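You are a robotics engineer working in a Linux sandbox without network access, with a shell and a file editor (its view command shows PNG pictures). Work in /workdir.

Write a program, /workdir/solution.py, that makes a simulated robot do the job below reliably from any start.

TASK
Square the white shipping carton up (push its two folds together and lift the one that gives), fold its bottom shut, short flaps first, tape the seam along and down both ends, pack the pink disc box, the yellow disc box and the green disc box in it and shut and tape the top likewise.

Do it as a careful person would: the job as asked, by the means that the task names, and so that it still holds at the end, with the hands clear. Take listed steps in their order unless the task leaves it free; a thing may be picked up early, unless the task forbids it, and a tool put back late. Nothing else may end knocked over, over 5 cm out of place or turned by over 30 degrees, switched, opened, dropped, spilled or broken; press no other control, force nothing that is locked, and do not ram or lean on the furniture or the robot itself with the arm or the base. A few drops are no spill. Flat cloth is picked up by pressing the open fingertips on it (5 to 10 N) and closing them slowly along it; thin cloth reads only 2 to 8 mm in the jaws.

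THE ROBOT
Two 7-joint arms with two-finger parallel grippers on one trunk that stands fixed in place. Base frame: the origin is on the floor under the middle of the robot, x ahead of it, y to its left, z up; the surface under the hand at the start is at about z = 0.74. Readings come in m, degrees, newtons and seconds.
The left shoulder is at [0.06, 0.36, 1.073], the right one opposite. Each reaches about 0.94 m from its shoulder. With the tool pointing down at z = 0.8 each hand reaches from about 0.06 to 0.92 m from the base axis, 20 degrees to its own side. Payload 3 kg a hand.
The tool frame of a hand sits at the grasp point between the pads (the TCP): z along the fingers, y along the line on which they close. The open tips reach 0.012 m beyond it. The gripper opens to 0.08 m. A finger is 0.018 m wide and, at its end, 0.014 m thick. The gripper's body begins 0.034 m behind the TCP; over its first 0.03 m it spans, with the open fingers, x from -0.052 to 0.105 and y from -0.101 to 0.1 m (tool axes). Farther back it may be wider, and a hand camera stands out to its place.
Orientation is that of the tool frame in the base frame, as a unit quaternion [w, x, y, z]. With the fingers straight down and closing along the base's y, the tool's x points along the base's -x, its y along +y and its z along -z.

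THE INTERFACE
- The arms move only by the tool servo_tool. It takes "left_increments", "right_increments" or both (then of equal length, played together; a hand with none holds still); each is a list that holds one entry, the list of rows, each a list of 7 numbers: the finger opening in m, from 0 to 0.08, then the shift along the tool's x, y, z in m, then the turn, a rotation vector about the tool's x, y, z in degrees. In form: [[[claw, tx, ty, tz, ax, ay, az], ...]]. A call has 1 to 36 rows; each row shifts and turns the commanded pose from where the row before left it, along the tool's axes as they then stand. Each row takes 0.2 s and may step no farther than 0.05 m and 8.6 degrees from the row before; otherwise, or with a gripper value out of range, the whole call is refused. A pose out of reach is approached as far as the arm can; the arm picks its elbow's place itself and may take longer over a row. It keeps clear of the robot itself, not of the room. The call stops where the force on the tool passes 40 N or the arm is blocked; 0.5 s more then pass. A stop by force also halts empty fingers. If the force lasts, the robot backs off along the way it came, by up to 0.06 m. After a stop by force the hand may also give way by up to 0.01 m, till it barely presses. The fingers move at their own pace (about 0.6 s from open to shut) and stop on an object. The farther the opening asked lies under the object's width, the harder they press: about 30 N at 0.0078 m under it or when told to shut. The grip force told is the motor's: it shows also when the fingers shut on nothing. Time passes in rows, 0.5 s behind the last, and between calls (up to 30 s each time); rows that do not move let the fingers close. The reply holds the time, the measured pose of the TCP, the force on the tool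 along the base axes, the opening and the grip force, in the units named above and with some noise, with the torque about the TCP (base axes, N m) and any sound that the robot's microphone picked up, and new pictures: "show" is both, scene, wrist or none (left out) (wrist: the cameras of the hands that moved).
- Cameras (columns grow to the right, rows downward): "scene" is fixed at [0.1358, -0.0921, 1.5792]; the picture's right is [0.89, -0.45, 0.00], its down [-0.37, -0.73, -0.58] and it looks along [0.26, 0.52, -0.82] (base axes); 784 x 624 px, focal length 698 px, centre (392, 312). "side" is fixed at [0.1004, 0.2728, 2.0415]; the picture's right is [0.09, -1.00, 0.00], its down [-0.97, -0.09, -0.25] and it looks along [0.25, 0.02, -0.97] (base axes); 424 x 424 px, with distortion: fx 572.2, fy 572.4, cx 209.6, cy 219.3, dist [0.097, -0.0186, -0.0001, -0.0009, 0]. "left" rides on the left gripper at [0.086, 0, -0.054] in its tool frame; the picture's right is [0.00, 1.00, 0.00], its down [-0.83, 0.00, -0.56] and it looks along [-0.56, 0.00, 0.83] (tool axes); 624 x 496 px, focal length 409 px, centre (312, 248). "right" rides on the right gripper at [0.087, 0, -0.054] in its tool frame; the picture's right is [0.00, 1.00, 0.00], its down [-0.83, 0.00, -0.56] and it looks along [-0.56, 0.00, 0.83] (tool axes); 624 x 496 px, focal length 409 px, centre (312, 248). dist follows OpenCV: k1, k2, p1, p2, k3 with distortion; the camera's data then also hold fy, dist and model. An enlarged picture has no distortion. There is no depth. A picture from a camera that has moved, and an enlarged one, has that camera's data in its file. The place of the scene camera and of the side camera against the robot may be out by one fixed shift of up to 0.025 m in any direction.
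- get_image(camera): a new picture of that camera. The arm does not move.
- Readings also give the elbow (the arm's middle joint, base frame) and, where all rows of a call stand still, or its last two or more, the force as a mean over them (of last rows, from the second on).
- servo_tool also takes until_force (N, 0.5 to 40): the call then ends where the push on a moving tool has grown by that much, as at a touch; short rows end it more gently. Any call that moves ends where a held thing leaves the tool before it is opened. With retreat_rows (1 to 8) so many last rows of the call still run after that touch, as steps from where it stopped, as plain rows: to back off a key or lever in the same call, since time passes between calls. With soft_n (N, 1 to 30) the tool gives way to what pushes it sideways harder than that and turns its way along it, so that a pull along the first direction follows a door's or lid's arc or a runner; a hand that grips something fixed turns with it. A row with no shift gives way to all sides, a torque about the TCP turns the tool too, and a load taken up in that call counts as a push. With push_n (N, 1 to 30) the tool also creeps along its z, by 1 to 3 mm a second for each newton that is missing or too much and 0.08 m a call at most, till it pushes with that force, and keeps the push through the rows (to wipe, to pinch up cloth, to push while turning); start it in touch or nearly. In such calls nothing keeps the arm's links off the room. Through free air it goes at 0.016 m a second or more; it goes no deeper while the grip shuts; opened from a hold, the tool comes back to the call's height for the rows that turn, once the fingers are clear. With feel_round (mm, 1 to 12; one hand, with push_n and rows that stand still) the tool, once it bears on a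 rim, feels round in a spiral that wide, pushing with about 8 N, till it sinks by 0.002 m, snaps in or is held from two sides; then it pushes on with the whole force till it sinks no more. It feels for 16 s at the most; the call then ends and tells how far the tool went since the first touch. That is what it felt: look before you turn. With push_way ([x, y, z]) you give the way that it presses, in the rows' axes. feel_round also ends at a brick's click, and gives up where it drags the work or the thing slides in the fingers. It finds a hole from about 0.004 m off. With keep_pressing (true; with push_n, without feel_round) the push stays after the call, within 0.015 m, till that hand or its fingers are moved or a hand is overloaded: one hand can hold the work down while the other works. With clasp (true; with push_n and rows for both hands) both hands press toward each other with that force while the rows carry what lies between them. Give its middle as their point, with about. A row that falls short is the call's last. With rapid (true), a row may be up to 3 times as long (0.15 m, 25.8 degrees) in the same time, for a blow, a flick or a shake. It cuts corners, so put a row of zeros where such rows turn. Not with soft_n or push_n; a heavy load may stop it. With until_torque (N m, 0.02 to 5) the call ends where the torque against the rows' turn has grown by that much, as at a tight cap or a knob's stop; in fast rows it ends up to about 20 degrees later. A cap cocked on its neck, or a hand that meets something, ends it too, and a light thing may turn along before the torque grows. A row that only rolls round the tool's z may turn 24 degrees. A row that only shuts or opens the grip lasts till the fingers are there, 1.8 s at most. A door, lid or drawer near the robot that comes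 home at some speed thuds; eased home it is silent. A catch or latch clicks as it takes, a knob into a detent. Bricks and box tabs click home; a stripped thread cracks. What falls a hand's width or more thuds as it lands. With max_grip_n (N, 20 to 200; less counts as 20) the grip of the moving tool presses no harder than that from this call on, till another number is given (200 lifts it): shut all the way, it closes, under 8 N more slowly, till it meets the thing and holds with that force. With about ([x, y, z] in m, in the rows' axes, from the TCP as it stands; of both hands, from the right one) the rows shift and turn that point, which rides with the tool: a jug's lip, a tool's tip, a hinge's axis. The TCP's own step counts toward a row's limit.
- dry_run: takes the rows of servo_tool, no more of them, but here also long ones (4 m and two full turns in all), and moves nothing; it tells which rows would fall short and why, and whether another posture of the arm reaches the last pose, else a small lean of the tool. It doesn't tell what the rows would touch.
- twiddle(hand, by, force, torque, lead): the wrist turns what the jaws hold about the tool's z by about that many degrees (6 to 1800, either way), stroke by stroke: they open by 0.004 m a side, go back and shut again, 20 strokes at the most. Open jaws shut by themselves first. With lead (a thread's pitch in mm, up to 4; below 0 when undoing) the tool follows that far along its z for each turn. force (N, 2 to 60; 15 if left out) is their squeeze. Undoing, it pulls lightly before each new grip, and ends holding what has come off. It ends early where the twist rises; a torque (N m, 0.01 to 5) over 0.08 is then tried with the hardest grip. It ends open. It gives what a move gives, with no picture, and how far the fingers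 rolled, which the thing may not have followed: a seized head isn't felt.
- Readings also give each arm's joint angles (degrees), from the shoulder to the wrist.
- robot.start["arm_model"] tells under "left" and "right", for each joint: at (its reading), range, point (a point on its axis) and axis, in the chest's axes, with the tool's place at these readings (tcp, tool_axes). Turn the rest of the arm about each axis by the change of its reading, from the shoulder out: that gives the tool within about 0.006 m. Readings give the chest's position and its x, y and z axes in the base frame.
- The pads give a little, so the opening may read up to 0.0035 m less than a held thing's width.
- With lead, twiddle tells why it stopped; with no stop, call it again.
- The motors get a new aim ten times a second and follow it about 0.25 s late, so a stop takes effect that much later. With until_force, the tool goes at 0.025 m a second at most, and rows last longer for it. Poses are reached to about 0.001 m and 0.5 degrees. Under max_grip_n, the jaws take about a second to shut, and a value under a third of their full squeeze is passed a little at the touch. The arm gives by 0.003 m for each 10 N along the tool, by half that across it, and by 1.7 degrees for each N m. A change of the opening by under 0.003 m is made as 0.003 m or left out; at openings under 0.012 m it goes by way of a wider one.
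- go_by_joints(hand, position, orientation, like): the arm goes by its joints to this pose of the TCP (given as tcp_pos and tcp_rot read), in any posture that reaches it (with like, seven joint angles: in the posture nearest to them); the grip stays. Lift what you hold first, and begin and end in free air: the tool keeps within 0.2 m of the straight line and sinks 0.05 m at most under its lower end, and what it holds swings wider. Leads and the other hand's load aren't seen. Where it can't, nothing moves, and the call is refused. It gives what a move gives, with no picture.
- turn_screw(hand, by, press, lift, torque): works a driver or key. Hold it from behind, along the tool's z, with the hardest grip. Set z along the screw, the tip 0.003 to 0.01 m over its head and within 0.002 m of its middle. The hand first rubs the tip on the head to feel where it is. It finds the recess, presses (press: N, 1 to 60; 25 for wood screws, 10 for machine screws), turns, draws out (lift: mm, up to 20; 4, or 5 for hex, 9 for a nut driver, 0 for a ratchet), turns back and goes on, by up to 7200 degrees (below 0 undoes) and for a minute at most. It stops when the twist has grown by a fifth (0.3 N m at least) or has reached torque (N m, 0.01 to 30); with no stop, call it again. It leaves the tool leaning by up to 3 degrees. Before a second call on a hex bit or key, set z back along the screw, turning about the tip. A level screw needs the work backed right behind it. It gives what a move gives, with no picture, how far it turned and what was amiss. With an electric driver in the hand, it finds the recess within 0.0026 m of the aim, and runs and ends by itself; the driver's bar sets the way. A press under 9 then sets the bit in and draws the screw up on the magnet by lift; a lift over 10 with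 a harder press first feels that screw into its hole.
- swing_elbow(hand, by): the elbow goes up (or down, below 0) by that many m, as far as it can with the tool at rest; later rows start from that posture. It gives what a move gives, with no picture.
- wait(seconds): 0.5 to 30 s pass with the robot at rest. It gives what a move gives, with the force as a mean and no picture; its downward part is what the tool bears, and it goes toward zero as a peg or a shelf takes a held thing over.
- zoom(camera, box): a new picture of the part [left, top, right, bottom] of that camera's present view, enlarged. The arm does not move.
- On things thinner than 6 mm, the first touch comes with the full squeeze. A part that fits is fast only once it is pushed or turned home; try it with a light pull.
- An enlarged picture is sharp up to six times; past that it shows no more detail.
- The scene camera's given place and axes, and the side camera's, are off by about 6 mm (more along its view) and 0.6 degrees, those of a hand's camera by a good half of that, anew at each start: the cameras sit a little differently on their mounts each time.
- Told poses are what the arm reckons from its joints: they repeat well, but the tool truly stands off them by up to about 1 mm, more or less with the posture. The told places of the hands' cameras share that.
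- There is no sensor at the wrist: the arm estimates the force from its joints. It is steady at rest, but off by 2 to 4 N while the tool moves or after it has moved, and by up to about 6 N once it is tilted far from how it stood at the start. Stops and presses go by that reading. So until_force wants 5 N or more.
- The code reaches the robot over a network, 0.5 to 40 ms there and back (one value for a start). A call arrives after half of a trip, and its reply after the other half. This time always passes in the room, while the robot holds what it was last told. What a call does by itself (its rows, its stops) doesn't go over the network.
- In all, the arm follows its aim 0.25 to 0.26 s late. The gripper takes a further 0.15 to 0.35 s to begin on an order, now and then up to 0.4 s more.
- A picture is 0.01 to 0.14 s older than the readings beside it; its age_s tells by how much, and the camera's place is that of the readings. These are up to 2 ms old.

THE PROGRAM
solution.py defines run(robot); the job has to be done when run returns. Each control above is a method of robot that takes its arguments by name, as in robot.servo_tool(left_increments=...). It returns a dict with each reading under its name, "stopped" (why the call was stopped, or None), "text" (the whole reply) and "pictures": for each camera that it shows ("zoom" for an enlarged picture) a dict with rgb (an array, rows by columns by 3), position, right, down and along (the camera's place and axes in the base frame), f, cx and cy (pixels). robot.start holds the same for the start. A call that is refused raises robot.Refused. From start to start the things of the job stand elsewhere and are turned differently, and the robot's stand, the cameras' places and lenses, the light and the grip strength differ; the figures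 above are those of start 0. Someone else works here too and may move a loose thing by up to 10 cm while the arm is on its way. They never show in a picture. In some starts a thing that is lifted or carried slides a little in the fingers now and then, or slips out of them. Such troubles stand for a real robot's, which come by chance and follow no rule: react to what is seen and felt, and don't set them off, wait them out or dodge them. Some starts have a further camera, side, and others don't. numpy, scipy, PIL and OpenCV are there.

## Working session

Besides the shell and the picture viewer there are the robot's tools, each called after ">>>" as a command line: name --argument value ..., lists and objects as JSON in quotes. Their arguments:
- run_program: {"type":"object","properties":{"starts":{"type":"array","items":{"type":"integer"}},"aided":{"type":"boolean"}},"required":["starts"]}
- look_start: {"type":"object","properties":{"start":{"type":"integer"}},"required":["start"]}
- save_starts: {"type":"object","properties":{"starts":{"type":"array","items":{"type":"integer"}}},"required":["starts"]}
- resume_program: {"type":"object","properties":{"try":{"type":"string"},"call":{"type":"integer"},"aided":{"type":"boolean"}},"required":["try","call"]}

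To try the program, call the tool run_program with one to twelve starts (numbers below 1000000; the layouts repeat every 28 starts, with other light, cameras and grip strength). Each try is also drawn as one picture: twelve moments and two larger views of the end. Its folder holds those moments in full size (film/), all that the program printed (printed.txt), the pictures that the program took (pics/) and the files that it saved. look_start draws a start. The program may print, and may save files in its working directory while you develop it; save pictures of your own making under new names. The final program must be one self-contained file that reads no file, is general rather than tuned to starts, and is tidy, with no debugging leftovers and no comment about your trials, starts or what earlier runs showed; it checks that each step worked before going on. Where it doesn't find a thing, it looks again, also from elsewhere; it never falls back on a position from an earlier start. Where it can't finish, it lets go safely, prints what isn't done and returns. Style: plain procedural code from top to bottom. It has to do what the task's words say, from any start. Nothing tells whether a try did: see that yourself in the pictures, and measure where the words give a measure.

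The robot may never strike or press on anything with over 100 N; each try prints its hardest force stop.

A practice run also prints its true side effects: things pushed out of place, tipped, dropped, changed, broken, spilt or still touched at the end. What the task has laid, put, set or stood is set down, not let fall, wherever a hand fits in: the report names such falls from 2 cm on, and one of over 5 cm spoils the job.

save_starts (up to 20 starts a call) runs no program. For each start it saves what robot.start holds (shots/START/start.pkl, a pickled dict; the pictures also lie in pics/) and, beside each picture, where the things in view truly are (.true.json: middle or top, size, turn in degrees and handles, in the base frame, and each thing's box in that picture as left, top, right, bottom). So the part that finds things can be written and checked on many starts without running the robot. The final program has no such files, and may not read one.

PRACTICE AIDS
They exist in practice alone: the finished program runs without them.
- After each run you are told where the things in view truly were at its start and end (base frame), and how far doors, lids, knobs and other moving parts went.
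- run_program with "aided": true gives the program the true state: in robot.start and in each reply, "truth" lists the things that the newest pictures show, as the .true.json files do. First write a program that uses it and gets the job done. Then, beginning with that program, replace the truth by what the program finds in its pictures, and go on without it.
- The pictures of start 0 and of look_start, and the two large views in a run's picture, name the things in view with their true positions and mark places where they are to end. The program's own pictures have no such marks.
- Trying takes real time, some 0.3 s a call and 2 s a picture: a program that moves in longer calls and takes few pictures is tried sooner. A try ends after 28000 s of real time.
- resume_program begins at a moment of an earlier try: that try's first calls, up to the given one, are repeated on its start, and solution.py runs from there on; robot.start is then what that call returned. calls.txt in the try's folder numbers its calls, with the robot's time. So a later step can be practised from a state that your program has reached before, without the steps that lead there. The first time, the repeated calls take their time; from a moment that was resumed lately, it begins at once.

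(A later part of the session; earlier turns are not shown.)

```bash
cd /workdir; cat src/paths.py src/find.py; cat src/x2.py; cat fin.sh; cat b.sh
```

```text
# ---------------------------------------------------------------- the hands' paths, for a carton that lies or stands at a pose

def smooth(keys, steps):
    """The rows of keys, with so many put between them that no column changes by more than its step."""
    keys, rows = np.array(keys, float), []
    for a, b in zip(keys, keys[1:]):
        count = max(1, int(np.ceil((np.abs(b - a) / steps).max())))
        rows += [a + (b - a) * (i + 1) / count for i in range(count)]
    return [keys[0]] + rows


def site(pose, height=0.0):
    """The point so high over a pose, and the ways ahead and to the left there."""
    return placed(height * Z, pose), heading(pose[2]), heading(pose[2] + 90)


def if_far(allowance):
    """An allowance that is made only where the work is far from the left arm."""
    return allowance * (S['lead'] == 'right')


def rim_height(packed):
    return DEPTH + (0.001 if packed else FLAP)


def fold_poses(flat, angle, lean, squeeze, shift):
    """Both hands on the folds, the sleeve opened by an angle and its lower long wall leaning on the edge that stays down."""
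    middle, _, left = site(flat)
    apex = middle + (shift - 0.03) * left
    first = apex + (0.2 * cos(lean) - squeeze / 2) * left + (0.2 * sin(lean) + 0.0047) * Z
    second = apex - (0.14 * cos(angle - lean) - squeeze / 2) * left + (0.14 * sin(angle - lean) + 0.003) * Z
    return (tip_at(first, frame(leaning(-left, max(0, angle - lean - 22)), -left), 0.04, (0.009, 0, 0.0085)),
            tip_at(second, frame(leaning(left, min(0.55 * lean, 30, 20 + (angle - lean) / 2)), -left), 0.04, (-0.009, 0, 0.005)))


def fold_paths(flat, keys, steps=(4, 3, 0.0033, 0.01)):
    return [list(path) for path in zip(*(fold_poses(flat, *key) for key in smooth(keys, steps)))]


OPENING = [(2, 0, -0.02, 0), (2, 0, 0.017, 0), (6, 0, 0.021, 0), (12, 0, 0.019, 0), (20, 0, 0.016, 0), (45, 25, 0.01, 0),
           (90, 53, 0.004, 0.02), (128, 68, 0.003, 0.04)]
EASING = [OPENING[-1], (105, 72, 0.002, 0.1), (85, 72, 0, 0.12), (75, 70, -0.004, 0.12)]


def standing_path(lying, place, shut, pitch):
    """A hand pinches the lying carton's right long flap, and turns it up about its middle on the way to its place.
    The steeper it points down, the lower it takes the flap, to stay clear of the short flap on top.
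    Hanging from that flap, a skewed sleeve sags nearly square."""
    middle, ahead, left = site(lying, LENGTH * cos(lying[3]))
    up = rot(ahead, -lying[3]) @ Z
    pinch = middle - WIDTH * left + np.interp(pitch, (25, 45), (0.062, 0.035)) * up - (DEPTH / 2 + FLAP - 0.018) * ahead
    axes = frame(ahead * cos(pitch) - up * sin(pitch), up)

    def carried(share, height):
        turn = rot(Z, wrap(place[2] - lying[2]) * share) @ rot(left, 90 * share) @ rot(ahead, lying[3] * share)
        centre = middle + (placed(0.75 * WIDTH * sin(lying[3]) * X, place) - middle) * share
        return np.array([*centre[:2], TABLE + height]) + turn @ (pinch - middle), turn @ axes, 0.0

    def lowest(share):
        return LENGTH * cos(90 * share) + (rim_height(shut) - DEPTH / 2) * sin(90 * share)

    swing = [carried(0, lowest(0) + 0.025)] + [carried(s, lowest(s) + 0.025) for s in np.linspace(0.1, 1, 10)]
    down, off = carried(1, lowest(1)), carried(1, lowest(1) + 0.05)[:2] + (0.04,)
    return [(pinch - 0.05 * ahead, axes, 0.06), (pinch, axes, 0.06)] + swing + [down, off]


def standing_paths(lying, place, shut):
    return [(hand, standing_path(lying, place, shut, pitch)) for hand in HANDS[::-1] for pitch in (25, 35, 45)]


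def short_flap_path(pose, packed, end, deepest):
    """Shut fingers behind the short flap at an end. The hand is turned so that its camera misses the long flap."""
    rim, ahead, _ = site(pose, rim_height(packed) - 0.0035)
    inward, path = -end * ahead, []
    aside = SIDE[S['lead']] * np.cross(inward, Z)
    for angle in range(-20, deepest + 1, 5):
        axes = rot(np.cross(inward, Z), 15 + 15 * np.clip(angle / 90, 0, 1)) @ frame(-Z, aside * cos(24) - inward * sin(24))
        flap, behind = sin(angle) * inward + cos(angle) * Z, sin(angle) * Z - cos(angle) * inward
        path.append(tip_at(rim - LENGTH * inward + 0.05 * flap + 0.016 * behind + 0.01 * aside, axes, 0.0, (0, 0, 0.003)))
    return path


LONG_FLAP_WAY = [(0, 0.0695), (0.0176, 0.0657), (0.0338, 0.0585), (0.0467, 0.0467),
                 (0.051, 0.032), (0.05, 0.018), (0.048, 0.0085)]
SPREAD_FLAP_WAY = [(-0.09, 0.032), (-0.055, 0.032), (-0.035, 0.048), (-0.016, 0.062)]
SPREADING_WAY = [(0.017, 0.052), (0, 0.051), (-0.02, 0.045), (-0.035, 0.031), (-0.045, 0.01), (-0.045, -0.014)]


def long_flap_paths(pose, packed):
    """The lead hand's pose on the short flaps with its way from there, its way over its long flap, and the other hand's."""
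    rim, _, left = site(pose, rim_height(packed))
    way, own = (SPREAD_FLAP_WAY if packed else [(-0.03, 0.069)]) + LONG_FLAP_WAY, SIDE[S['lead']] * left
    first, second = ([tip_at(rim + (WIDTH - inward) * out + height * Z, frame(leaning(-out, 45), out), 0.08)
                      for inward, height in way] for out in (-own, own))
    keeping = tip_at(rim + 0.038 * own - 0.006 * Z, frame(-Z, own), 0.08)
    return [keeping, raised(keeping, 0.1), raised(second[0], 0.11 - way[0][1])], second, first


def spreading_paths(pose):
    rim, _, left = site(pose, rim_height(True))
    return [[tip_at(rim + (WIDTH - inward) * out + height * Z, frame(leaning(-out, 15 + if_far(10)), out), 0.0)
             for inward, height in SPREADING_WAY] for out in (left, -left)]


GRIP = np.array([-0.031, -0.0185, 0.032]), frame(leaning(X, -12), -X)
WALL_HEIGHTS = (-0.008, -0.025, -0.04)
DOWN = WALL_HEIGHTS[-1]


def gun_grasp(gun):
    return placed(GRIP[0] - 0.008 * X, gun), rot(Z, gun[2]) @ GRIP[1], 0.046


def gun_peek(name, gun, grasp):
    """The pose near a grasp from which the hand sees most of the gun."""
    up, ahead = (0.15, 0.15) if 'fallen' in name else (0.11, 0.05)
    return moved(grasp, up * Z + ahead * heading(gun[2]))


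def turning_path(gun, place, side):
    """The fingers hold the end of the fallen gun's handle like a hinge. They raise it about its roller end till it hangs,
    take it to the place, lean it forward and lay it down on its right face. The hand's camera is on one side or the other."""
    def hinge(pose, face, angle, lean, lift=0.0):
        way, handle = heading(pose[2]), rot(Y, angle) @ (-0.288, -0.018 * face, 0.028)
        return placed(handle + (0.153, 0, lift), pose), frame(leaning(way, lean), side * face * way), 0.0

    up = [hinge(gun, -1, angle, 0) for angle in range(0, 71, 10)] + [hinge(gun, -1, 84, 15, 0.09)]
    down = [hinge(place, 1, 78, 35, 0.09)] + [hinge(place, 1, angle, 0.45 * angle) for angle in range(78, -1, -13)]
    return [up[0][:2] + (0.046,)] + up[1:] + down


def roll_grasp(name, gun, tilt, lean):
    """Jaws across the top of the roll, with the gun tilted so far toward standing on an edge."""
    up = unit(ON_EDGE[name])
    ahead = unit(X - up * up[0])
    point, axes = HUB - 0.0245 * Z + 0.04 * up - 0.012 * ahead, frame(ahead * sin(lean) - up * cos(lean), -ahead)
    return placed(on_edge(point, name, tilt), gun), rot(Z, gun[2]) @ rot(np.cross(up, Z), tilt) @ axes, 0.0


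def gun_press(name, gun, askew, lean, off):
    """Open fingertips on the gun's side plate or astride the boss of its hub, over the roll's middle or so far off it."""
    way = heading(gun[2] + askew)
    point, opening = (np.array([0.033, 0, 0.057]), 0.026) if 'fallen' in name else (HUB + 0.003 * Z, 0.044)
    return fingertips_on(placed(point, gun) - off * way, way, lean, opening)


def rolling(top, ahead, way, height, lean):
    """The hand pose that has the roller's axle so far toward the seam's near end and so high, the gun leaning that way."""
    right = np.cross(ahead, Z)
    axes = rot(right, lean) @ np.column_stack([-Z, ahead, right])
    return top - way * ahead + height * Z + axes @ (GRIP[0] - ROLLER), axes @ GRIP[1], 0.0


def taping_path(pose, packed):
    """The right hand's way in outline, in step with holding_path."""
    top, ahead, _ = site(pose, rim_height(packed) + 0.0015)
    keys = [(-0.13, DOWN, 5), (-0.1, 0.01, 5)] + [(0, 0.01, -18)] * 6
    keys += [(0.1, 0.01, 36), (0.12, -0.01, 76), (0.115, DOWN, 76), (0.115, DOWN, 30)]
    return [rolling(top, ahead, *key) for key in keys]


def holding_path(pose, packed):
    """The left hand presses astride the seam at its near end, and later, out of the gun's way, beside the tape."""
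    top, ahead, left = site(pose, rim_height(packed) - 0.0025)
    near = tip_at(top - 0.075 * ahead + if_far(20) * 0.00015 * Z, frame(leaning(ahead, if_far(20)), -ahead), 0.045)
    beside = top + 0.03 * ahead + 0.052 * left - 0.002 * packed * Z
    side = tip_at(beside, frame(leaning(-left, 40), left), 0.05, (0.009, 0, 0.012))
    return [near, raised(near, 0.06), (near[0] + 0.08 * Z + 0.17 * left + 0.02 * ahead, near[1], 0.05),
            (side[0] + 0.08 * Z + 0.08 * left,) + side[1:], raised(side, 0.02), side]


def clasp_poses(pose, place, tilt, lift, press, steep):
    """Both hands with the edge of a pad on a long wall, as only the pads grip card; their other fingers are over the shut end.
    The carton is tilted toward its far end by so many degrees, and as far on its way to the place.
    While it is upright, the wrists are so steeply above and behind the pads."""
    at = np.array(pose[:3]) + np.r_[np.subtract(place[:2], pose[:2]), wrap(place[2] - pose[2])] * tilt / 90
    middle, ahead, left = site(at, (DEPTH / 2 + FLAP) * cos(tilt) + (LENGTH + 0.0015) * sin(tilt) + lift)
    point, wrist = (rot(left, tilt) @ v for v in (0.022 * Z - 0.015 * ahead, sin(steep) * Z - cos(steep) * ahead))
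    poses = []
    for inward in (-left, left):
        R = frame(inward * cos(33) - wrist * sin(33), np.cross(wrist, left))
        pad = 0, -0.04 * np.sign(R[:, 1] @ wrist), 0.012
        poses.append(tip_at(middle + point + (press - WIDTH - 0.0015) * inward, R, 0.08, pad))
    return poses


def lying_place(place):
    return np.r_[placed(if_far(0.025 * Y - 0.015 * X), place)[:2], place[2] + if_far(18)]


def clasping_paths(pose, steep):
    return [[moved(beside, 0.1 * Z + 0.05 * heading(pose[2])), beside] for beside in clasp_poses(pose, pose, 0, 0, -0.025, steep)]


def tipping_paths(pose, place, press, steep=50):
    keys = [(tilt, 0.006) for tilt in range(0, 91, 10)] + [(90, -0.001)]
    return [list(path) for path in zip(*(clasp_poses(pose, place, *key, press, steep) for key in keys))]


def tipping_outline(pose, place, steep=50):
    return [first + path[::3] for first, path in zip(clasping_paths(pose, steep), tipping_paths(pose, place, 0, steep))]


SLOTS = [(0.036, 0.027), (0.036, -0.027), (-0.036, 0.027), (-0.036, -0.027)]
BOX_GRIP = 2 * BOX[2] - 0.005
PEEK = 0.06


def slot_pose(pose, slot):
    """The hand holds a box, a little off its middle, on the carton's floor, with its camera inside the flaps."""
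    return placed(np.array([*slot, 0.0062 + BOX_GRIP]), pose), frame(-Z, -np.sign(slot[0]) * heading(pose[2])), 0.0


def box_grasp(box, askew=0, off=0.012, lean=0):
    way = heading(box[2] + askew)
    return placed(np.array([off, 0, BOX_GRIP]), box), frame(leaning(way, lean), way), 0.08 if askew else 0.056


def fingertips_on(point, way, lean, opening):
    return tip_at(point, frame(leaning(way, lean), way), opening, TIP - 0.009 * np.sign(lean) * X)


def top_press(box, askew, lean, off):
    """Open fingertips on top of a lying box, so far off its middle."""
    way = heading(box[2] + askew)
    return fingertips_on(placed(2 * LYING_BOX[2] * Z, box) + off * way, way, lean, 0.036 - abs(off) / 2)


def edge_grasp(box):
    """The hand leans back over an edge of a lying box, and takes it across its whole width."""
    return placed(np.array([-0.023, 0, 0.021]), box), frame(leaning(heading(box[2]), 45), heading(box[2])), 0.08


def upright_hold(box):
    """That grasp, when the box stands at this pose with that edge on top."""
    way = heading(box[2] + 90)
    return placed(np.array([0, 0.005, 0.061]), box), frame(leaning(way, -45), way), 0.0


# ---------------------------------------------------------------- finding things

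def look(*cameras):
    return [prepare(camera, S['robot'].get_image(camera=camera)['pictures'][camera]) for camera in cameras or HANDS]


def look_at(target, way, slope=62, distance=0.42):
    """The views of a target, about along a way, from the hand on its side: none if that hand cannot get there."""
    hand = 'right' if (target - placed(0 * Z, S['work'])) @ heading(S['work'][2] + 90) < -0.05 else S['lead']
    paths = [[looking(target, rot(Z, turn) @ way, slope - lower, distance)]
             for lower in (0, 12) for turn in (0, -25, 25, -50, 50)]
    try:
        make_way(hand, paths[0])
        reach(hand, *paths, way_made=True)
    except Snag:
        return []
    return look(hand)


def lookouts(guess, close=False):
    """Views from where the hands are, then from over the place where a thing should be, and from over each part of the table."""
    if not close:
        yield look()
    targets = list(placed(lattice((0.25, 0.42), (-0.45, -0.75, -0.15), [0]), S['at']['wall']))
    for target in targets if guess is None else [placed(0.05 * Z, guess)] + targets:
        views = look_at(target, S['inward'])
        if views:
            yield views
    park(*HANDS)
    yield look()


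def find(*guesses, sights=None):
    """Each guess is a name and a pose or None. Notes the pose of the one that is seen best, and gives its name and the views."""
    for views in sights or lookouts(guesses[0][1]):
        name, pose, score, share = max(((name,) + spot(name, guess, views) for name, guess in guesses), key=lambda fit: fit[2])
        judge(name, pose, share)  # dev
        if share > 0.42 and score > 12:
            S['at'][name] = pose
            return name, views
    raise Snag('the %s is not found' % guesses[0][0])


def find_again(name, close=False):
    find((name, S['at'][name]), sights=lookouts(S['at'][name], close))
    return S['at'][name]


def forget(*names):
    for name in names:
        S['at'].pop(name, None)


def find_upright_or_fallen(thing):
    """Looks closely at a box or the gun, which may have fallen on another face. Gives the name that it then goes by."""
    names = sorted((name for name in SHAPES if thing in name), key=len)
    guess = next(S['at'][name] for name in names if name in S['at'])
    found = find(*((name, guess) for name in names), sights=lookouts(guess, True))[0]
    forget(*(name for name in names if name != found))
    return found


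def note_table(pose):
    S['at']['wall'] = pose
    S.update(inward=heading(pose[2]), corner=placed(0 * Z, pose))
    S['wall'] = heading(pose[2] + 90), S['corner'] @ heading(pose[2] + 90) + 0.012


def survey():
    """Finds the table and all that stands on it, and how the hands' cameras sit on their mounts."""
    first = look(*HANDS, 'scene')
    table = find_table(first)
    if table is None:
        move(*(raised(S[hand], 0.05) for hand in HANDS))
        raise Snag('the table is not seen')
    note_table(refine(first[:2], table_shape, table, (30, 22, 14, 9, 6)))
    S['work'] = np.r_[placed(np.array([0.2, -0.43, 0]), table)[:2], table[2]]
    S['lead'] = HANDS[int(S['work'][1] < -0.1)]
    park(*HANDS)
    views = look()
    seen = [(table_shape, refine(views + first[:2], table_shape, S['at']['wall'], (22, 14, 9, 6)))]
    seen += [(SHAPES[name], pose) for name in THINGS for pose, _, share in [spot(name, None, views)] if share > 0.3]
    note_table(calibrate(views + first[:2], seen)[0])
    print('   table', I(S['at']['wall'] * (1e3, 1e3, 1)))  # dev
    for name in THINGS:
        find((name, None), sights=itertools.chain([[mounted(view, S['mounts']) for view in views]], lookouts(None, True)))
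    S.update(form='flat carton', slots=SLOTS, lane=S['wall'][1] - placed(0 * Z, S['at']['tape gun']) @ S['wall'][0])


def carton():
    return S['at'][S['form']]


def see_carton(form, guess, *flaps):
    """Parks the hands, and tells whether the carton has taken this form, near the guess. Notes it, and these flaps' angles."""
    park(*HANDS)
    before, (S['form'], views) = S['form'], find((form, guess), (S['form'], carton()))
    if S['form'] != before:
        del S['at'][before]
    if flaps:
        S['at'][S['form']] = fit_flaps(views, SHAPES[S['form']], carton(), flaps)
        print('     flaps', I(carton()[3:]))  # dev
    print('     truth', brief(S['T']))  # dev
    S['views'] = views
    return S['form'] == form


def same_place(pose, other, shift=0.008, turn=4):
    return np.linalg.norm(pose[:2] - other[:2]) < shift and abs(wrap(pose[2] - other[2], 180)) < turn


def seen_again(name, *hands):
    """A thing's pose as these hands see it now, if it is near where it was."""
    shape, views = SHAPES[name], look(*hands)
    tries = [refine(views, shape, S['at'][name], (first, 14, 9, 6, 4, 3)) for first in (14, 30)]
    pose = max(tries, key=lambda at: agreement(views, shape, at, 3))
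    share = agreement(views, shape, pose, 3)[1]
    judge(name, pose, share, 'again')  # dev
    return pose if share > 0.4 and same_place(pose, S['at'][name], 0.012, 12) else None


def approach(name, go, *hands):
    """go(pose) takes the hands over a thing. It is called anew if the thing has been moved meanwhile. Gives what go gives."""
    for _ in range(4):
        planned = S['at'][name]
        outcome, pose = go(planned), seen_again(name, *hands)
        if pose is not None and same_place(pose, planned):
            return outcome
        park(*hands)
        if same_place(find_again(name, name in BOXES), planned):
            return go(S['at'][name])
    raise Snag('the %s does not stay in its place' % name)

def experiment():
    gun = S['at']['tape gun']
    S['gun place'] = gun; S['right'] = S['right'][:2] + (0.0,); S['left'] = S['left'][:2] + (0.045,)
    S['held']['right'] = moved(gun_grasp(gun), 0.008 * heading(gun[2]))[:2] + (0.0,)
    set_jaws('right', 0.0255); set_jaws('right', 0.0); print('jaws', jaws('right'))
    snap('before', 'scene')
    try: check_gun()
    except Snag as e: print(e); snap('after', 'scene'); let_go()
    return_gun()
STEPS[16] = ('experiment', experiment, None)
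#!/bin/bash
# builds the final, self-contained solution.py
cat src/head.py src/core.py src/see.py src/paths.py src/room.py src/find.py src/job.py | grep -v '  # dev$' > solution.py; python3 -m py_compile solution.py && cp solution.py v/final.py
#!/bin/bash
# b.sh [folder step] [last]: builds solution.py, for a fresh or a resumed run
if [ -n "$2" ]; then echo "RESUME=('$1',$2); LAST=${3:-99}" > src/_r.py; grep "^== $2 " runs/$1/log.txt; else echo "RESUME=None; LAST=${1:-99}" > src/_r.py; fi
./mk.sh src/see.py src/paths.py src/room.py src/find.py src/job.py src/_r.py src/x1.py
```

```bash
cd /workdir; cat src/see.py | sed -n 1,175p; cat gv.py; cat t52.py; cat sim.py | head -80
```

```text
# ---------------------------------------------------------------- pictures

WOOD = np.array([0.14, 0.23])
# Each paint: the middle of its log(red / green) and log(green / blue), and how far they stray.
PAINTS = {'wood': (0.14, 0.23, 0.06, 0.09), 'white': (-0.01, -0.02, 0.07, 0.08), 'pink': (0.27, 0.01, 0.09, 0.09),
          'yellow': (0.11, 0.5, 0.08, 0.12), 'green': (-0.26, 0.2, 0.11, 0.08), 'orange': (0.38, 0.64, 0.13, 0.22),
          'red': (0.85, 0.05, 0.35, 0.16)}


def prepare(camera, picture):
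    """A view: the camera's data, and the picture as two hues and a lightness.
    A camera's colour cast is the one under which its first picture shows the most white together with the most wood."""
    logs = np.log(cv2.GaussianBlur(picture['rgb'].astype(np.float32), (0, 0), 0.7) + 8)
    tone = np.dstack([logs[..., 0] - logs[..., 1], logs[..., 1] - logs[..., 2], logs.mean(2) - np.percentile(logs.mean(2), 70)])
    if camera not in S['casts']:
        hues, bins = tone[tone[..., 2] > -0.4][:, :2], np.linspace(-0.255, 0.255, 52)
        white, wood = (cv2.GaussianBlur(np.histogram2d(*(hues - paint).T, bins)[0], (0, 0), 2) for paint in (0, WOOD))
        S['casts'][camera] = np.array(np.unravel_index((wood * np.sqrt(white)).argmax(), wood.shape)) * 0.01 - 0.25
    tone[..., :2] -= S['casts'][camera]
    if camera in HANDS:
        tone[378:] = np.nan
    told = np.array(picture['position']), np.column_stack([picture[k] for k in ('right', 'down', 'along')])
    return mounted(dict(camera=camera, told=told, f=picture['f'], centre=np.array([picture['cx'], picture['cy']]) - 0.5,
                        tone=tone), S['mounts'])


def mounted(view, mounts):
    """The view as it truly stands, given how far each hand's camera is shifted and turned on its mount."""
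    mount = mounts[HANDS.index(view['camera'])] if view['camera'] in HANDS else np.zeros(6)
    origin, axes = view['told']
    return dict(view, origin=origin + axes @ mount[:3], axes=axes @ Rotation.from_rotvec(mount[3:], degrees=True).as_matrix())


def project(view, points):
    seen = (points - view['origin']) @ view['axes']
    return view['centre'] + view['f'] * seen[..., :2] / np.maximum(seen[..., 2:], 1e-3)


def lookup(image, pixels):
    """The image's values at the pixels, nan outside it."""
    flat = pixels.reshape(-1, 2).astype(np.float32)
    padded = np.pad(flat, ((0, -len(flat) % 1024), (0, 0))).reshape(-1, 1024, 2)
    values = cv2.remap(image, padded, None, cv2.INTER_LINEAR, borderValue=(np.nan,) * 3)
    return values.reshape(padded.size // 2, -1)[:len(flat)].reshape(pixels.shape[:-1] + image.shape[2:])


def likeness(tone, paint):
    a, b, da, db = PAINTS[paint]
    return 1 / (1 + (((tone[..., 0] - a) / da) ** 2 + ((tone[..., 1] - b) / db) ** 2) ** 2)


def find_table(views):
    """The table's near corner at the wall and its direction, from the larger patches of wood in view. None if there are few."""
    x, y = np.meshgrid(np.arange(0.1, 1.15, 0.005), np.arange(-0.8, 0.8, 0.005), indexing='ij')
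    cells = np.dstack([x, y, np.full_like(x, TABLE)])
    tones = [lookup(view['tone'], project(view, cells)) for view in views]
    wood = np.any([(likeness(tone, 'wood') > 0.4) & (tone[..., 2] > -0.8) for tone in tones], 0)
    wood = cv2.morphologyEx(np.uint8(wood), cv2.MORPH_OPEN, np.ones((9, 9)))
    patches = cv2.connectedComponents(cv2.dilate(wood, np.ones((15, 15))))[1] * wood
    cells = cells[np.bincount(patches.ravel())[patches] * wood > 900]
    if len(cells) < 2000:
        return None
    found = []
    for yaw in np.arange(-60, 60.1, 0.5):
        ahead, left = cells @ heading(yaw), cells @ heading(yaw + 90)
        near, far_left = np.percentile(ahead, 0.3), np.percentile(left, 99.7)
        snug = np.exp((near - ahead) / 0.03).sum() + np.exp((left - far_left) / 0.03).sum()
        corner = near * heading(yaw) + far_left * heading(yaw + 90)
        found.append((snug * (near > 0 and far_left > S['left'][0] @ heading(yaw + 90)), *corner[:2], yaw))
    return np.array(max(found)[1:])


# ---------------------------------------------------------------- shapes: painted flat faces, in a thing's own axes

LENGTH, WIDTH, DEPTH, FLAP = 0.1015, 0.0715, 0.1, 0.07
BOX, LYING_BOX = np.array([0.038, 0.016, 0.038]), np.array([0.038, 0.038, 0.016])
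HUB, ROLLER, MIRROR = np.array([0.0375, 0.0095, 0.0525]), np.array([0.141, -0.0505, 0.029]), np.array([1, -1, 1])
PLATE = np.array([(0.143, -0.047, 0), (0.138, -0.056, 0), (-0.043, -0.031, 0), (-0.039, 0.023, 0), (0.064, 0.023, 0)])
ON_EDGE = {'tape gun on its roller': 0.0456 * heading(83), 'tape gun on its roll': 0.049 * heading(-68)}
COLOURS = ('pink', 'yellow', 'green')
BOXES = {form + colour: half for colour in COLOURS for form, half in (('', BOX), ('fallen ', LYING_BOX))}


def panel(paint, middle, a, b):
    return paint, middle + np.array([a + b, b - a, -a - b, a - b])


def block(paint, middle, half):
    x, y, z = np.diag(half)
    return [panel(paint, middle + c, a, b) for c, a, b in ((z, x, y), (x, y, z), (-x, y, z), (y, x, z), (-y, x, z))]


def disc(paint, middle, radius):
    return paint, middle + radius * np.array([heading(a) for a in range(0, 360, 20)])


def box_shape(name):
    return lambda: block(name.split()[-1], BOXES[name][2] * Z, BOXES[name])


def gun_shape():
    """The handle, the tape roll and its hub. The gun's x points from the handle to the roller."""
    return block('red', np.array([-0.087, -0.018, 0.0285]), (0.065, 0.0095, 0.016)) + [
        disc('orange', HUB, 0.0545), disc('red', HUB + 0.001 * Z, 0.037)]


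def fallen_gun_shape():
    """The gun on its other face, with its grey side plate on top."""
    return block('red', np.array([-0.097, 0.018, 0.021]), (0.055, 0.0095, 0.016)) + [
        ('white', PLATE * MIRROR + 0.058 * Z), disc('orange', HUB * MIRROR, 0.0545), disc('red', HUB * MIRROR + 0.001 * Z, 0.037)]


def on_edge(points, name, tilt=90):
    """Points of the gun as it is tilted up from its plate, to stand on the end of its handle and on its roller or its roll."""
    foot = -ON_EDGE[name]
    return foot + (points - foot) @ rot(np.cross(Z, foot), tilt).T


def edgewise_gun_shape(name):
    """Unpainted panels inside the roll hide what its tread hides."""
    faces = gun_shape() + [disc('orange', HUB - 0.047 * Z, 0.0545), ('', PLATE)]
    faces += [panel('', HUB - 0.0235 * Z, 0.05 * heading(a), 0.022 * Z) for a in range(0, 180, 30)]
    faces += [panel('orange', ROLLER, 0.012 * unit(np.cross(Z, ON_EDGE[name])), 0.024 * Z)]
    return lambda: [(paint, on_edge(corners, name)) for paint, corners in faces]


def leaflet_shape():
    up = 0.1485 * (cos(63) * X + sin(63) * Z)
    return [panel('white', up, up, 0.21 * Y)]


def table_shape():
    """The table's top, from its near corner at the wall."""
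    return [panel('wood', np.array([0.75, -0.75, 0]), 0.75 * X, 0.75 * Y)]


def flat_shape():
    """The flat carton's upper layer: the short wall on the left, the long one on the right, and their flaps."""
    return [panel('white', np.array([x, y, z]), deep * X, (half - 0.003 * (x != 0)) * Y)
            for y, z, half in ((0.1003, 0.0086, 0.07), (-0.07, 0.0115, 0.1003))
            for x, deep in ((-0.085, 0.035), (0, 0.05), (0.085, 0.035))]


def carton_shape(lying, shut):
    """The opened carton, standing or lying with its mouth toward -x, its other end shut or not.
    Its pose goes on with its skew and with how far the mouth's flaps are folded in: the short ones, then the long ones."""
    def shape(skew, *angles):
        if lying:
            mouth, long, wide = -X, rot(X, -skew) @ Z, Y
            rim = LENGTH * long[2] * Z + DEPTH / 2 * mouth
        else:
            mouth, long, wide = Z, X, heading(90 - skew)
            rim = (DEPTH + (0.001 if shut else FLAP)) * Z
        faces = [panel('white', rim - DEPTH * mouth, LENGTH * long, WIDTH * wide)] * shut
        walls = [(k * LENGTH * long, WIDTH * wide, 0.0035) for k in (1, -1)]
        walls += [(k * WIDTH * wide, LENGTH * long, 0) for k in (1, -1)]
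        for (out, side, drop), angle in zip(walls, angles):
            inward, narrow = -unit(out - unit(side) * (out @ unit(side))), side - 0.0042 * unit(side)
            flap = FLAP / 2 * (cos(angle) * mouth + sin(angle) * inward)
            faces += [panel('white', rim + out - (DEPTH + drop) / 2 * mouth, (DEPTH - drop) / 2 * mouth, side),
                      panel('white', rim + out - drop * mouth + flap, flap, narrow)]
            faces += [panel('white', rim + out - (DEPTH + FLAP / 2) * mouth, FLAP / 2 * mouth, narrow)] * (not shut)
        return faces
    return shape


def placed(points, pose):
    """Points of a thing in the base frame; its pose is x, y and its turn."""
    return points @ rot(Z, pose[2]).T + (pose[0], pose[1], TABLE)


def faces_at(shape, pose):
    return [(paint, placed(corners, pose)) for paint, corners in shape(*pose[3:])]
"""gv.py folder n [n...]: draws the noted poses into the looks of a run -> v/a.png"""
import sys,os; os.environ['OMP_NUM_THREADS']='1'
from vis import *
for f in ('paths','room'): exec(open('src/%s.py'%f).read())
def getg(folder,n):
    pics,T,K=pickle.load(open('runs/%s/g%02d.pkl'%(folder,n),'rb')); S.update(K)
    return [dict(prepare(c,p),rgb=p['rgb']) for c,p in pics.items() if c in HANDS],T
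if __name__=='__main__':
    out=[]
    for n in sys.argv[2:]:
        V,T=getg(sys.argv[1],int(n.rstrip('-')))
        out+=draw(V,[] if n.endswith('-') else [(SHAPES[k],p) for k,p in S['at'].items() if k in SHAPES])
    if len(out)%2: out.append(out[0]*0)
    cv2.imwrite('v/a.png',np.vstack([np.hstack(out[i:i+2])[100:] for i in range(0,len(out),2)]))
"""Monte Carlo of boxes that fall flat: python3 t52.py seed [layouts]"""
import sys,glob,re; args=[int(a) for a in sys.argv[1:]]; sys.argv=sys.argv[:1]
from t5 import *
import geo; G=geo.g
files={}
for p in sorted(glob.glob('runs/1[012]*_start*/state13.pkl')):
    if os.path.exists(p.replace('13.pkl','11.pkl')): files[int(re.search(r'start(\d+)',p).group(1))%28]=p
def one(a):
    s,seed=a; rng=np.random.default_rng(s+100*seed); k=11+int(rng.integers(3)); colour=COLOURS[k-11]; t0=time.time()
    S.clear(); S['offline']=1; f=fresh(s); keep={h:S[h] for h in HANDS}; S.update(pickle.load(open(files[s].replace('13.pkl','%d.pkl'%k),'rb'))); S.update(keep); S['plans']=0; A=S['at']; out=[]
    G.update(print=lambda *a:out.append(' '.join(map(str,a)).strip()) if 'shift' in str(a[0]) else None,trace=lambda *h:None,trace_plan=lambda *a:None,look=lambda *h:[0],seen_again=lambda n,*h:A[n],grip=lambda h,*a:G['work'](**{h:S[h][:2]+(0.,)}),find_again=lambda n,c=False:A[n],force=lambda h:Z*f.n*5)
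    G.setdefault('right0',G['right_box'])
    def right(name): G['right0'](name); A[colour]=A.pop(name)
    def co(words,action,check,c):
        out.append('PACK '+c); action(c); G['park'](*HANDS); A.pop(c); return True
    G.update(carry_out=co,right_box=right,find_upright_or_fallen=lambda c:c if c in A else 'fallen '+c)
    home=A.pop(colour); name='fallen '+colour
    for _ in range(2000):
        p=np.r_[home[:2]+rng.uniform(0,1)*(carton()[:2]-home[:2])+rng.normal(0,.04,2),rng.uniform(0,90)]
        P0=placed(outline(.038,.038,.01),p)
        if room(P0,other_things(name))>.002 and (placed(0*Z,p)-S['corner'])@S['inward']>.01: break
    A[name]=p; res='ok'
    try: G['park'](*HANDS); G['pack'](colour)
    except Snag as e: import traceback; res='SNAG '+str(e)[:30]+' @'+'>'.join(x.name for x in traceback.extract_tb(e.__traceback__)[1:])
    return '%2d/%d %s %s cart %s %.0fs | %s'%(s,seed,res,I(p*(1e3,1e3,1)),I(carton()[:3]*(1e3,1e3,1)),time.time()-t0,' ; '.join(re.sub('shift:? |fallen |askew.*|'+colour+' ','',o) for o in out))
if __name__=='__main__':
    with Pool(2) as Pl:
        for r in Pl.imap(one,[(s,args[0]) for s in (args[1:] or sorted(files))],1): print(r,flush=True)
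"""Offline kinematic run of the whole job: python3 sim.py [-v] [-s seed] layouts"""
import sys,os,time,pickle,traceback
args=sys.argv[1:]; VERB='-v' in args; args=[a for a in args if a!='-v']; SEED=0; LASTK=99
if '-s' in args: i=args.index('-s'); SEED=int(args[i+1]); del args[i:i+2]
if '-l' in args: i=args.index('-l'); LASTK=int(args[i+1]); del args[i:i+2]
sys.argv=sys.argv[:1]
from t5 import *
import geo; G=geo.g
def sim(s):
    S.clear(); S['offline']=1; f=fresh(s); S.update(pickle.load(open('v/layouts.pkl','rb'))[s]); S['plans']=0; out=[]; rng=np.random.default_rng(s+100*SEED); t0=time.time(); A=S['at']
    if SEED:
        for n in COLOURS+('tape gun','flat carton'):
            sg=(.006,.006,3) if SEED<10 else (.025,.025,40) if n in COLOURS else (.02,.02,8); h=BULK[n][0][1] if n!='tape gun' else (.153,.055)
            for _ in range(200):
                p=A[n]+rng.normal(0,1,3)*sg; P0=placed(outline(h[0],h[1],.01),p)
                if room(P0,other_things(n))>(.02 if SEED>=10 else .005) and (n not in COLOURS or ((P0-S['corner'])@S['inward']).min()>.02 and room(P0,['wall'])>.04): A[n]=p; break
    st=dict(k=0,bad={},n=0)
    def P(*a):
        t=' '.join(str(x) for x in a)
        if VERB or any(w in t for w in ('SNAG','work ','flat ','shift','stand ')) and 'not done' not in t: out.append('[%d]'%st['k']+t.replace('Trouble while trying to ','')[:1700 if 'TRACK' in t else 170])
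    def flag(kind,v,worse=min):
        k=(st['k'],kind); st['bad'][k]=worse(st['bad'].get(k,v),v)
    def watch(f):
        B={h:arm_balls(h,f.q[h][None])[0] for h in HANDS}
        g=np.linalg.norm(B['left'][:,None]-B['right'],axis=2)-BALL_RADII[:,None]-BALL_RADII; g[HAND:,HAND:]=1
        if g.min()<.008: flag('arms',int(g.min()*1e3))
        if os.environ.get('QK')==str(st['k']) and np.abs(f.q['left']-st.get('ql',0)).max()>6: st['ql']=f.q['left']; out.append('Q '+I(f.q['left'])+' p '+I(f.pose('left')[0]*1e3))
        for h in HANDS:
            w=(S['wall'][1]-B[h]@S['wall'][0]-BALL_RADII)[LINKS:].min()
            if w<.004: flag('wall',int(w*1e3))
            lo,hi=np.array(S['arms'][h]['range']).T; m=np.minimum(f.q[h]-lo,hi-f.q[h])
            if m.min()<1: flag(h[0]+'lim%d'%(m.argmin()+1),int(m.min()))
            HP=hand_points(f.pose(h)+(f.w[h],))
            if h=='right' and st['k'] in (6,16) and 'right' in S['held']:
                p,R=f.pose(h); GP=p+GUN_BODY@R.T; c=carton(); loc=(GP-placed(0*Z,c))@rot(Z,c[2]); side=loc[:,1].mean()
                if side<-.05 and p[2]>.85:
                    top=.172 if st['k']==6 else .102; d=np.max(np.abs(loc-(0,0,0))-(LENGTH,WIDTH,top),1).min()
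                    if d<.02: flag('gun_carton',int(d*1e3))
                    if loc[:,2].min()<.04: flag('gun_table',int(loc[:,2].min()*1e3))
                    b=arm_balls(h,f.q[h][None])[0]; low=(b[:,2]-BALL_RADII)[LINKS:HAND].min()-TABLE
                    if low<.12: flag('armlow',int(low*1e3))
                d=cKDTree(hand_points(f.pose('left')+(f.w['left'],))).query(np.vstack([GP,HP]))[0].min()
                if d<.022: flag('gun_left%d'%(np.round(((p+R@GRIP[1].T@(ROLLER-GRIP[0])-placed(0*Z,c))@rot(Z,c[2]))[0]*20)*50),int(d*1e3))
                d=np.linalg.norm(to_shoulder('right',p-.25*R[:,2]))
                if d<.31: flag('cramp',int(d*1e3))
                d=room(GP,[n for n in A if n in BOXES or n=='leaflet'])
                if d<.015: flag('gun_other',int(d*1e3))
            for n in A:
                if n==st.get('handled') or n not in BULK or 'carton' in n or 'sleeve' in n or n=='wall' or n=='tape gun' and st['k'] in (6,16) and h=='right' or n in COLOURS and st['k']==11+COLOURS.index(n): continue
                d=gap_to(HP,n,A[n])
                if d<.004: flag(h[0]+'hit_'+n[:4],int(d*1e3))
            if h in f.cmd:
                e=np.linalg.norm(f.pose(h)[0]-f.cmd[h][0])
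                if e>.003 and f.cmd[h][0][2]<1.06 or e>.045: flag(h[0]+'miss',int(e*1e3),max)
    f.watch=watch
    def tp(hand,rank,byj,track):
        if rank>3: flag(hand[0]+'rank',round(float(rank),1),max)
        if os.environ.get('QK')==str(st['k']) and hand=='left': P('   TRACK',' | '.join(I(q) for q in track))
        if VERB: P('   reach',hand,'%.1f'%rank,'J' if byj else 's',I(track[0]),'->',I(track[-1]))
    def find(*guesses,sights=None):
        next(iter(sights or [0]),None); name,pose=guesses[0]; pose=np.array(pose,float)
        if len(guesses)>1 and name not in BOXES:
            pose[:3]+=rng.normal(0,1,3)*(.003,.003,1)
            if name=='standing sleeve' and st['k']==4: pose[2]+=3
            if st['k']==14 and 1: pose[:2]-=.012*heading(pose[2])[:2]
            if st['k']==15: pose[:2]-=.01*heading(pose[2]+90)[:2]
            if name=='flat carton': pose[2]=guesses[0][1][2]+rng.normal(0,1.5)
        A[name]=pose; return name,[0]
    def force(h):
        st['n']+=h=='left'; return heading(S['work'][2]+90)*st['n']*6*(h=='left')
    def roll(top,ahead,*keys):
        G['work'](right=[rolling(top,ahead,*k) for k in keys],step=0.01,turn=6); w,h,l=keys[-1]
        r=['rip']*int(abs(w)<.1115 and h<.0125)+['snap']*int(w>0 and h<-.03 and l<=28); S['heard']+=r; return r
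    def is_packed(c): G['park'](*HANDS); del A[c]; return True
    def fit_flaps(v,sh,pose,fl): return pose
    def set_jaws(h,o,*a): G['work'](**{h:S[h][:2]+(o,)}); return o
    G.update(print=P,trace=lambda *h:None,trace_plan=tp,find=find,look=lambda *h:[0],seen_again=lambda n,*h:A[n],grip=lambda h,*a:set_jaws(h,0.),
             force=force,roll=roll,fit_flaps=fit_flaps,refine=lambda v,s,p,r:p,shows_tape=lambda *a:True,brief=lambda T:'',trouble=lambda:None,gun_check=lambda:None,gun_now=lambda:None)
    G.setdefault('plan0',G['plan']); PL=[]; G.setdefault('slide0',G['slide_box']); G.setdefault('drag0',G['drag_flat_carton'])
    def slide_spy(n,k):
```

```bash
cd /workdir; ls runs/136_start156 runs/135_start156; cat runs/136_start156/log.txt | tail -30; cat src/dev.py; cat src/x1.py; cat mk.sh
```

```text
runs/135_start156:
calls.txt
film
film.png
g64.pkl
g65.pkl
g66.pkl
log.txt
pics
printed.txt
s02_before.pkl
s02_before.png
solution.py
state16.pkl

runs/136_start156:
calls.txt
film
film.png
g64.pkl
g65.pkl
g66.pkl
log.txt
pics
printed.txt
s02_before.pkl
s02_before.png
s03_after.pkl
s03_after.png
solution.py
state16.pkl
   shift: way made for right
SNAG Cannot go on: IndexError('tuple index out of range').
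SNAG Traceback (most recent call last):
  File "solution.py", line 2367, in run
    while to_do and carry_out(*to_do[0]):
                    ~~~~~~~~~^^^^^^^^^^^
  File "solution.py", line 2349, in carry_out
    action(*arguments)
    ~~~~~~^^^^^^^^^^^^
  File "solution.py", line 2409, in experiment
    return_gun()
    ~~~~~~~~~~^^
  File "solution.py", line 2211, in return_gun
    topple_gun(name)
    ~~~~~~~~~~^^^^^^
  File "solution.py", line 2176, in topple_gun
    grasp, *way = approach(name, go, 'right')
                  ~~~~~~~~^^^^^^^^^^^^^^^^^^^
  File "solution.py", line 1722, in approach
    outcome, pose = go(planned), seen_again(name, *hands)
                    ~~^^^^^^^^^
  File "solution.py", line 2174, in go
    return paths[reach('right', *paths)]
                 ~~~~~^^^^^^^^^^^^^^^^^
  File "solution.py", line 460, in reach
    make_way(hand, paths[0])
                   ~~~~~^^^
IndexError: tuple index out of range

FAILED experiment


import pickle, time, builtins, sys
_LOG = open('log.txt', 'w')
def print(*a):
    t = ' '.join(str(x) for x in a)
    if t.startswith(('Trouble', 'It has not', 'Cannot', 'The hands stay')): t = 'SNAG ' + t
    if t.startswith('Not done'): t = 'FAILED ' + t[10:].split(';')[0]
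    if t.startswith('The carton is packed'): t = 'DONE t=%.0f' % S['reply']['time_s']
    _LOG.write(t + '\n'); _LOG.flush()
def I(v): return ','.join('%d' % round(x) for x in v)
KNOWN = ('time_s', 'left_', 'right_', 'chest', 'left joints allow', 'right joints allow', 'stops so far', 'hardest press', 'force stops')
def trace(hands, rows):
    r = S['reply']; S['calls'] = S.get('calls', 0) + 1
    if 'wall' in S:
        gap = (S['wall'][1] - arm_balls('left', joints('left')[None])[0] @ S['wall'][0] - BALL_RADII)[LINKS:WRIST].min()
        if 'left' in hands and (gap < 0.025 or S.get('qlog')): print('     ?? t=%.1f wall gap %d q=%s p=%s' % (r['time_s'], gap * 1e3, I(joints('left')), I(measured('left')[0] * 1e3)))
    for h in hands:
        if h in S.get('before', {}) and not r['stopped'] and not S.get('offline'):
            q, (p, R) = S['before'][h][0][None], S['before'][h][1]
            for row in rows[h + '_increments'][0]:
                p, R = p + R @ row[1:4], R @ Rotation.from_rotvec(row[4:], degrees=True).as_matrix()
                q = arm_solve(h, q, p, R, 2)[0]
            if np.abs(q[0] - joints(h)).max() > 15: print('     ?? t=%.1f %s drift from %s to %s not %s' % (r['time_s'], h, I(S['before'][h][0]), I(joints(h)), I(q[0])))
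    for l in r['text'].split('\n'):
        if l and not l.startswith(KNOWN) and not (l.startswith('heard') and 'rip' in l) and 'as much as was asked' not in l: print('     !! t=%.1f' % r['time_s'], l[:130])
def trace_plan(hand, rank, byj, track):
    off = np.abs(track[0] - joints(hand)).max()
    if S.get('plans', 1) and (rank > 1.5 or off > 10 or S.get('plans') == 2 and rank > 0.6): print('   reach', hand, 'rank %.1f' % rank, 'J' if byj else 's', I(track[0]), '->', I(track[-1]), '| now ' + I(joints(hand)) if off > 10 else '')
def note(tag, *hands, q=False):
    r = S['reply']; s = '[%s] t=%.1f' % (tag, r['time_s'])
    for h in hands:
        s += ' | %s p=%s e=%s F=%s' % (h[0].upper(), I(measured(h)[0] * 1000), I((measured(h)[0] - S[h][0]) * 1000), I(force(h)))
        if S[h][2] < 0.005: s += ' g=%.1f' % (jaws(h) * 1000)
        if q: s += ' q=%s' % I(joints(h))
    print(s)
def save(name, pic):
    cv2.imwrite(name + '.png', pic['rgb'][:, :, ::-1]); pickle.dump(pic, open(name + '.pkl', 'wb'))
def truth(r):
    T = {}
    for t in r.get('truth') or []:
        n = t['name'].replace('white shipping carton', 'C').strip()
        if n == 'disc box': T.setdefault('boxes', []).append(t)
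        else: T[n] = t
    return T
def brief(T):
    s = ''
    for k, t in T.items():
        if k != 'boxes' and 'now' in t and abs(t['now']) > 1.5 and k not in ('C back wall',) and not (k == 'C left wall' and 'C right wall' in T): s += ' %s=%.0f' % (''.join(w[0] for w in k.split()[1:]), t['now'])
    for k in S.get('watch', ('C',)):
        for t in (T.get(k, []) if k == 'boxes' else [T[k]] if k in T else []):
            s += ' | %s %s yaw %d tilt %s' % (k[:3], I(np.array(t.get('centre', t.get('top'))) * 1000), t.get('yaw'), t.get('tilt'))
    return s
def snap(tag='', cam='side', keep=True):
    r = S['robot'].get_image(camera=cam); T = truth(r); S['n'] = S.get('n', 0) + 1
    if keep: save('s%02d_%s' % (S['n'], tag), r['pictures'][cam])
    print('   <%s>' % tag + brief(T))
    return T
def zoomP(cam, P, half, tag):
    c = S.setdefault('cams', {}).get(cam) or S['robot'].get_image(camera=cam)['pictures'][cam]; S['cams'][cam] = c
    d = np.array(P) - c['position']; u = c['cx'] + c['f'] * (d @ c['right']) / (d @ c['along']); v = c['cy'] + c['f'] * (d @ c['down']) / (d @ c['along'])
    r = S['robot'].zoom(camera=cam, box=[max(0, int(u - half)), max(0, int(v - half)), int(u + half), int(v + half)]); S['n'] = S.get('n', 0) + 1
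    save('s%02d_%s' % (S['n'], tag), r['pictures']['zoom'])
def resume(robot, start=22):
    s0 = pickle.load(open('/workdir/shots/%d/start.pkl' % start, 'rb'))
    for k in ('arm_model', 'chest position'): robot.start.setdefault(k, s0[k])
    begin(robot)
    for h in HANDS:
        if robot.start[h + '_finger_force'] > 10: S[h] = S[h][:2] + (0.0,)
def true_pose(name, T, guess):
    if name in BOXES and T.get('boxes'):
        b = min(T['boxes'], key=lambda b: np.linalg.norm(np.array(b['centre'][:2]) - guess[:2])); return np.r_[b['centre'][:2], b['yaw']]
    if 'tape gun' in name and 'red tape gun' in T: return np.r_[T['red tape gun']['centre'][:2], T['red tape gun']['yaw']]
    if name == 'flat carton' and 'C' in T: c = T['C']; return np.r_[(np.array(c['centre']) + 0.07 * heading(c['yaw']))[:2], c['yaw'] + 90]
    if name.split()[-1] in ('carton', 'sleeve') and 'C' in T and 'C back wall' in T:
        a, b = np.array(T['C']['centre']), np.array(T['C back wall']['centre']); return np.r_[(a + b)[:2] / 2, T['C']['yaw'] if abs(a[2] - b[2]) < .01 and T['C'].get('tilt', 0) % 180 < 45 or 1 else 0]
def judge(name, pose, share, tag='see'):
    T = S.get('T', {}); t = true_pose(name, T, pose); K = np.r_[1e3, 1e3, np.ones(len(pose) - 2)]
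    if not S.get('mute'): print('  %s %s %s q%.2f' % (tag, ''.join(w[:4] for w in name.split()), I(pose * K), share), '' if t is None else 'err ' + I(np.r_[(pose[:2] - t[:2]) * 1e3, wrap(pose[2] - t[2], 90)]))
class Spy:
    """keeps the truth and pictures of the newest looks"""
    def __init__(s, robot): s.r = robot; s.last = None
    def __getattr__(s, k):
        f = getattr(s.r, k)
        if k in ('start', 'Refused'): return f
        def g(**a):
            if k == 'servo_tool': S['before'] = {h: (joints(h), measured(h)) for h in HANDS}
            r = f(**a); S['ncalls'] = S.get('ncalls', 0) + 1
            if k == 'get_image':
                if s.last != k: S['T'] = {}; S['g'] = S.get('g', 0) + 1; S['pics'] = {}
                t = truth(r); t['boxes'] = S['T'].get('boxes', []) + t.get('boxes', []); S['T'].update(t); S['pics'].update(r['pictures'])
                if not S.get('offline'): pickle.dump((S['pics'], S['T'], {k: S.get(k) for k in KEEP}), open('g%02d.pkl' % S['g'], 'wb'))
            s.last = k
            return r
        return g
KEEP = ('at', 'mounts', 'casts', 'inward', 'corner', 'wall', 'work', 'form', 'held', 'lead')
def mark(words):
    if S['k'] + 1 >= len(STEPS) or STEPS[S['k'] + 1][0] != words or sys._getframe(2).f_code.co_name != 'run': print('   shift: nested', words); return True
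    k = S['k'] = S['k'] + 1
    if k > LAST: return False
    print('== %d %s t=%.0f call=%d g=%d cpu=%.0f' % (k, words, S['reply']['time_s'], S.get('ncalls', 0), S.get('g', 0), time.process_time()))
    if not S.get('offline'): pickle.dump({n: v for n, v in S.items() if n not in ('robot', 'reply', 'pics', 'gaps', 'cams', 'views')}, open('state%02d.pkl' % k, 'wb'))
    return True
def trouble():
    if 'log' in S: print(S.pop('log'))
    snap('snag', 'scene'); note('snag', 'left', 'right', q=True)
def gun_check():
    if not S.get('guncheck'): return
    t = truth(S['robot'].get_image(camera='right')).get('red tape gun')
    if t: print('   gun: tcp in gun axes', np.round((measured('right')[0] - t['centre']) @ rot(Z, t['yaw']) * 1e3 + (0, 0, 29), 1), 'tilt', t['tilt'], 'yaw off', round(wrap(azimuth(-S['right'][1][:, 0]) - t['yaw']), 1), 'grip', S['reply']['right_finger_force'], 'told', np.round((S['right'][0] - placed(0 * Z, S['at']['tape gun'])) @ rot(Z, S['at']['tape gun'][2]) * 1e3, 1))
S['guncheck'] = 1
def gun_now():
    t = [truth(S['robot'].get_image(camera=c)).get('red tape gun') for c in ('left', 'right')]; t = t[0] or t[1]
    print('     gun', t and (I(np.array(t['centre']) * 1e3), t['yaw'], t['tilt'], I((np.array(t['handles'][0]) - measured('right')[0]) * 1e3)), 'p', I(measured('right')[0] * 1e3), 'F', I(force('right')), 'g%.1f' % (jaws('right') * 1e3))


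def RESUMING(robot, to_do):
    S['k'] = -1
    if RESUME:
        folder, first = RESUME
        S.update(pickle.load(open('/workdir/runs/%s/state%02d.pkl' % (folder, first), 'rb'))); take_reply(robot.start)
        for h in HANDS:
            if np.linalg.norm(measured(h)[0] - S[h][0]) > 0.005: sync(h)
        del to_do[:first]; S['k'] = first - 1
    S['robot'] = Spy(robot)
def CRASHED():
    import traceback; print('SNAG', traceback.format_exc())
_begin = begin
def begin(robot):
    if RESUME:
        s0 = pickle.load(open('/workdir/shots/0/start.pkl', 'rb'))
        for k in ('arm_model', 'chest position'): robot.start.setdefault(k, s0[k])
    _begin(robot)
#!/bin/bash
cat src/core.py src/dev.py "$@" > solution.py; python3 -m py_compile solution.py
```

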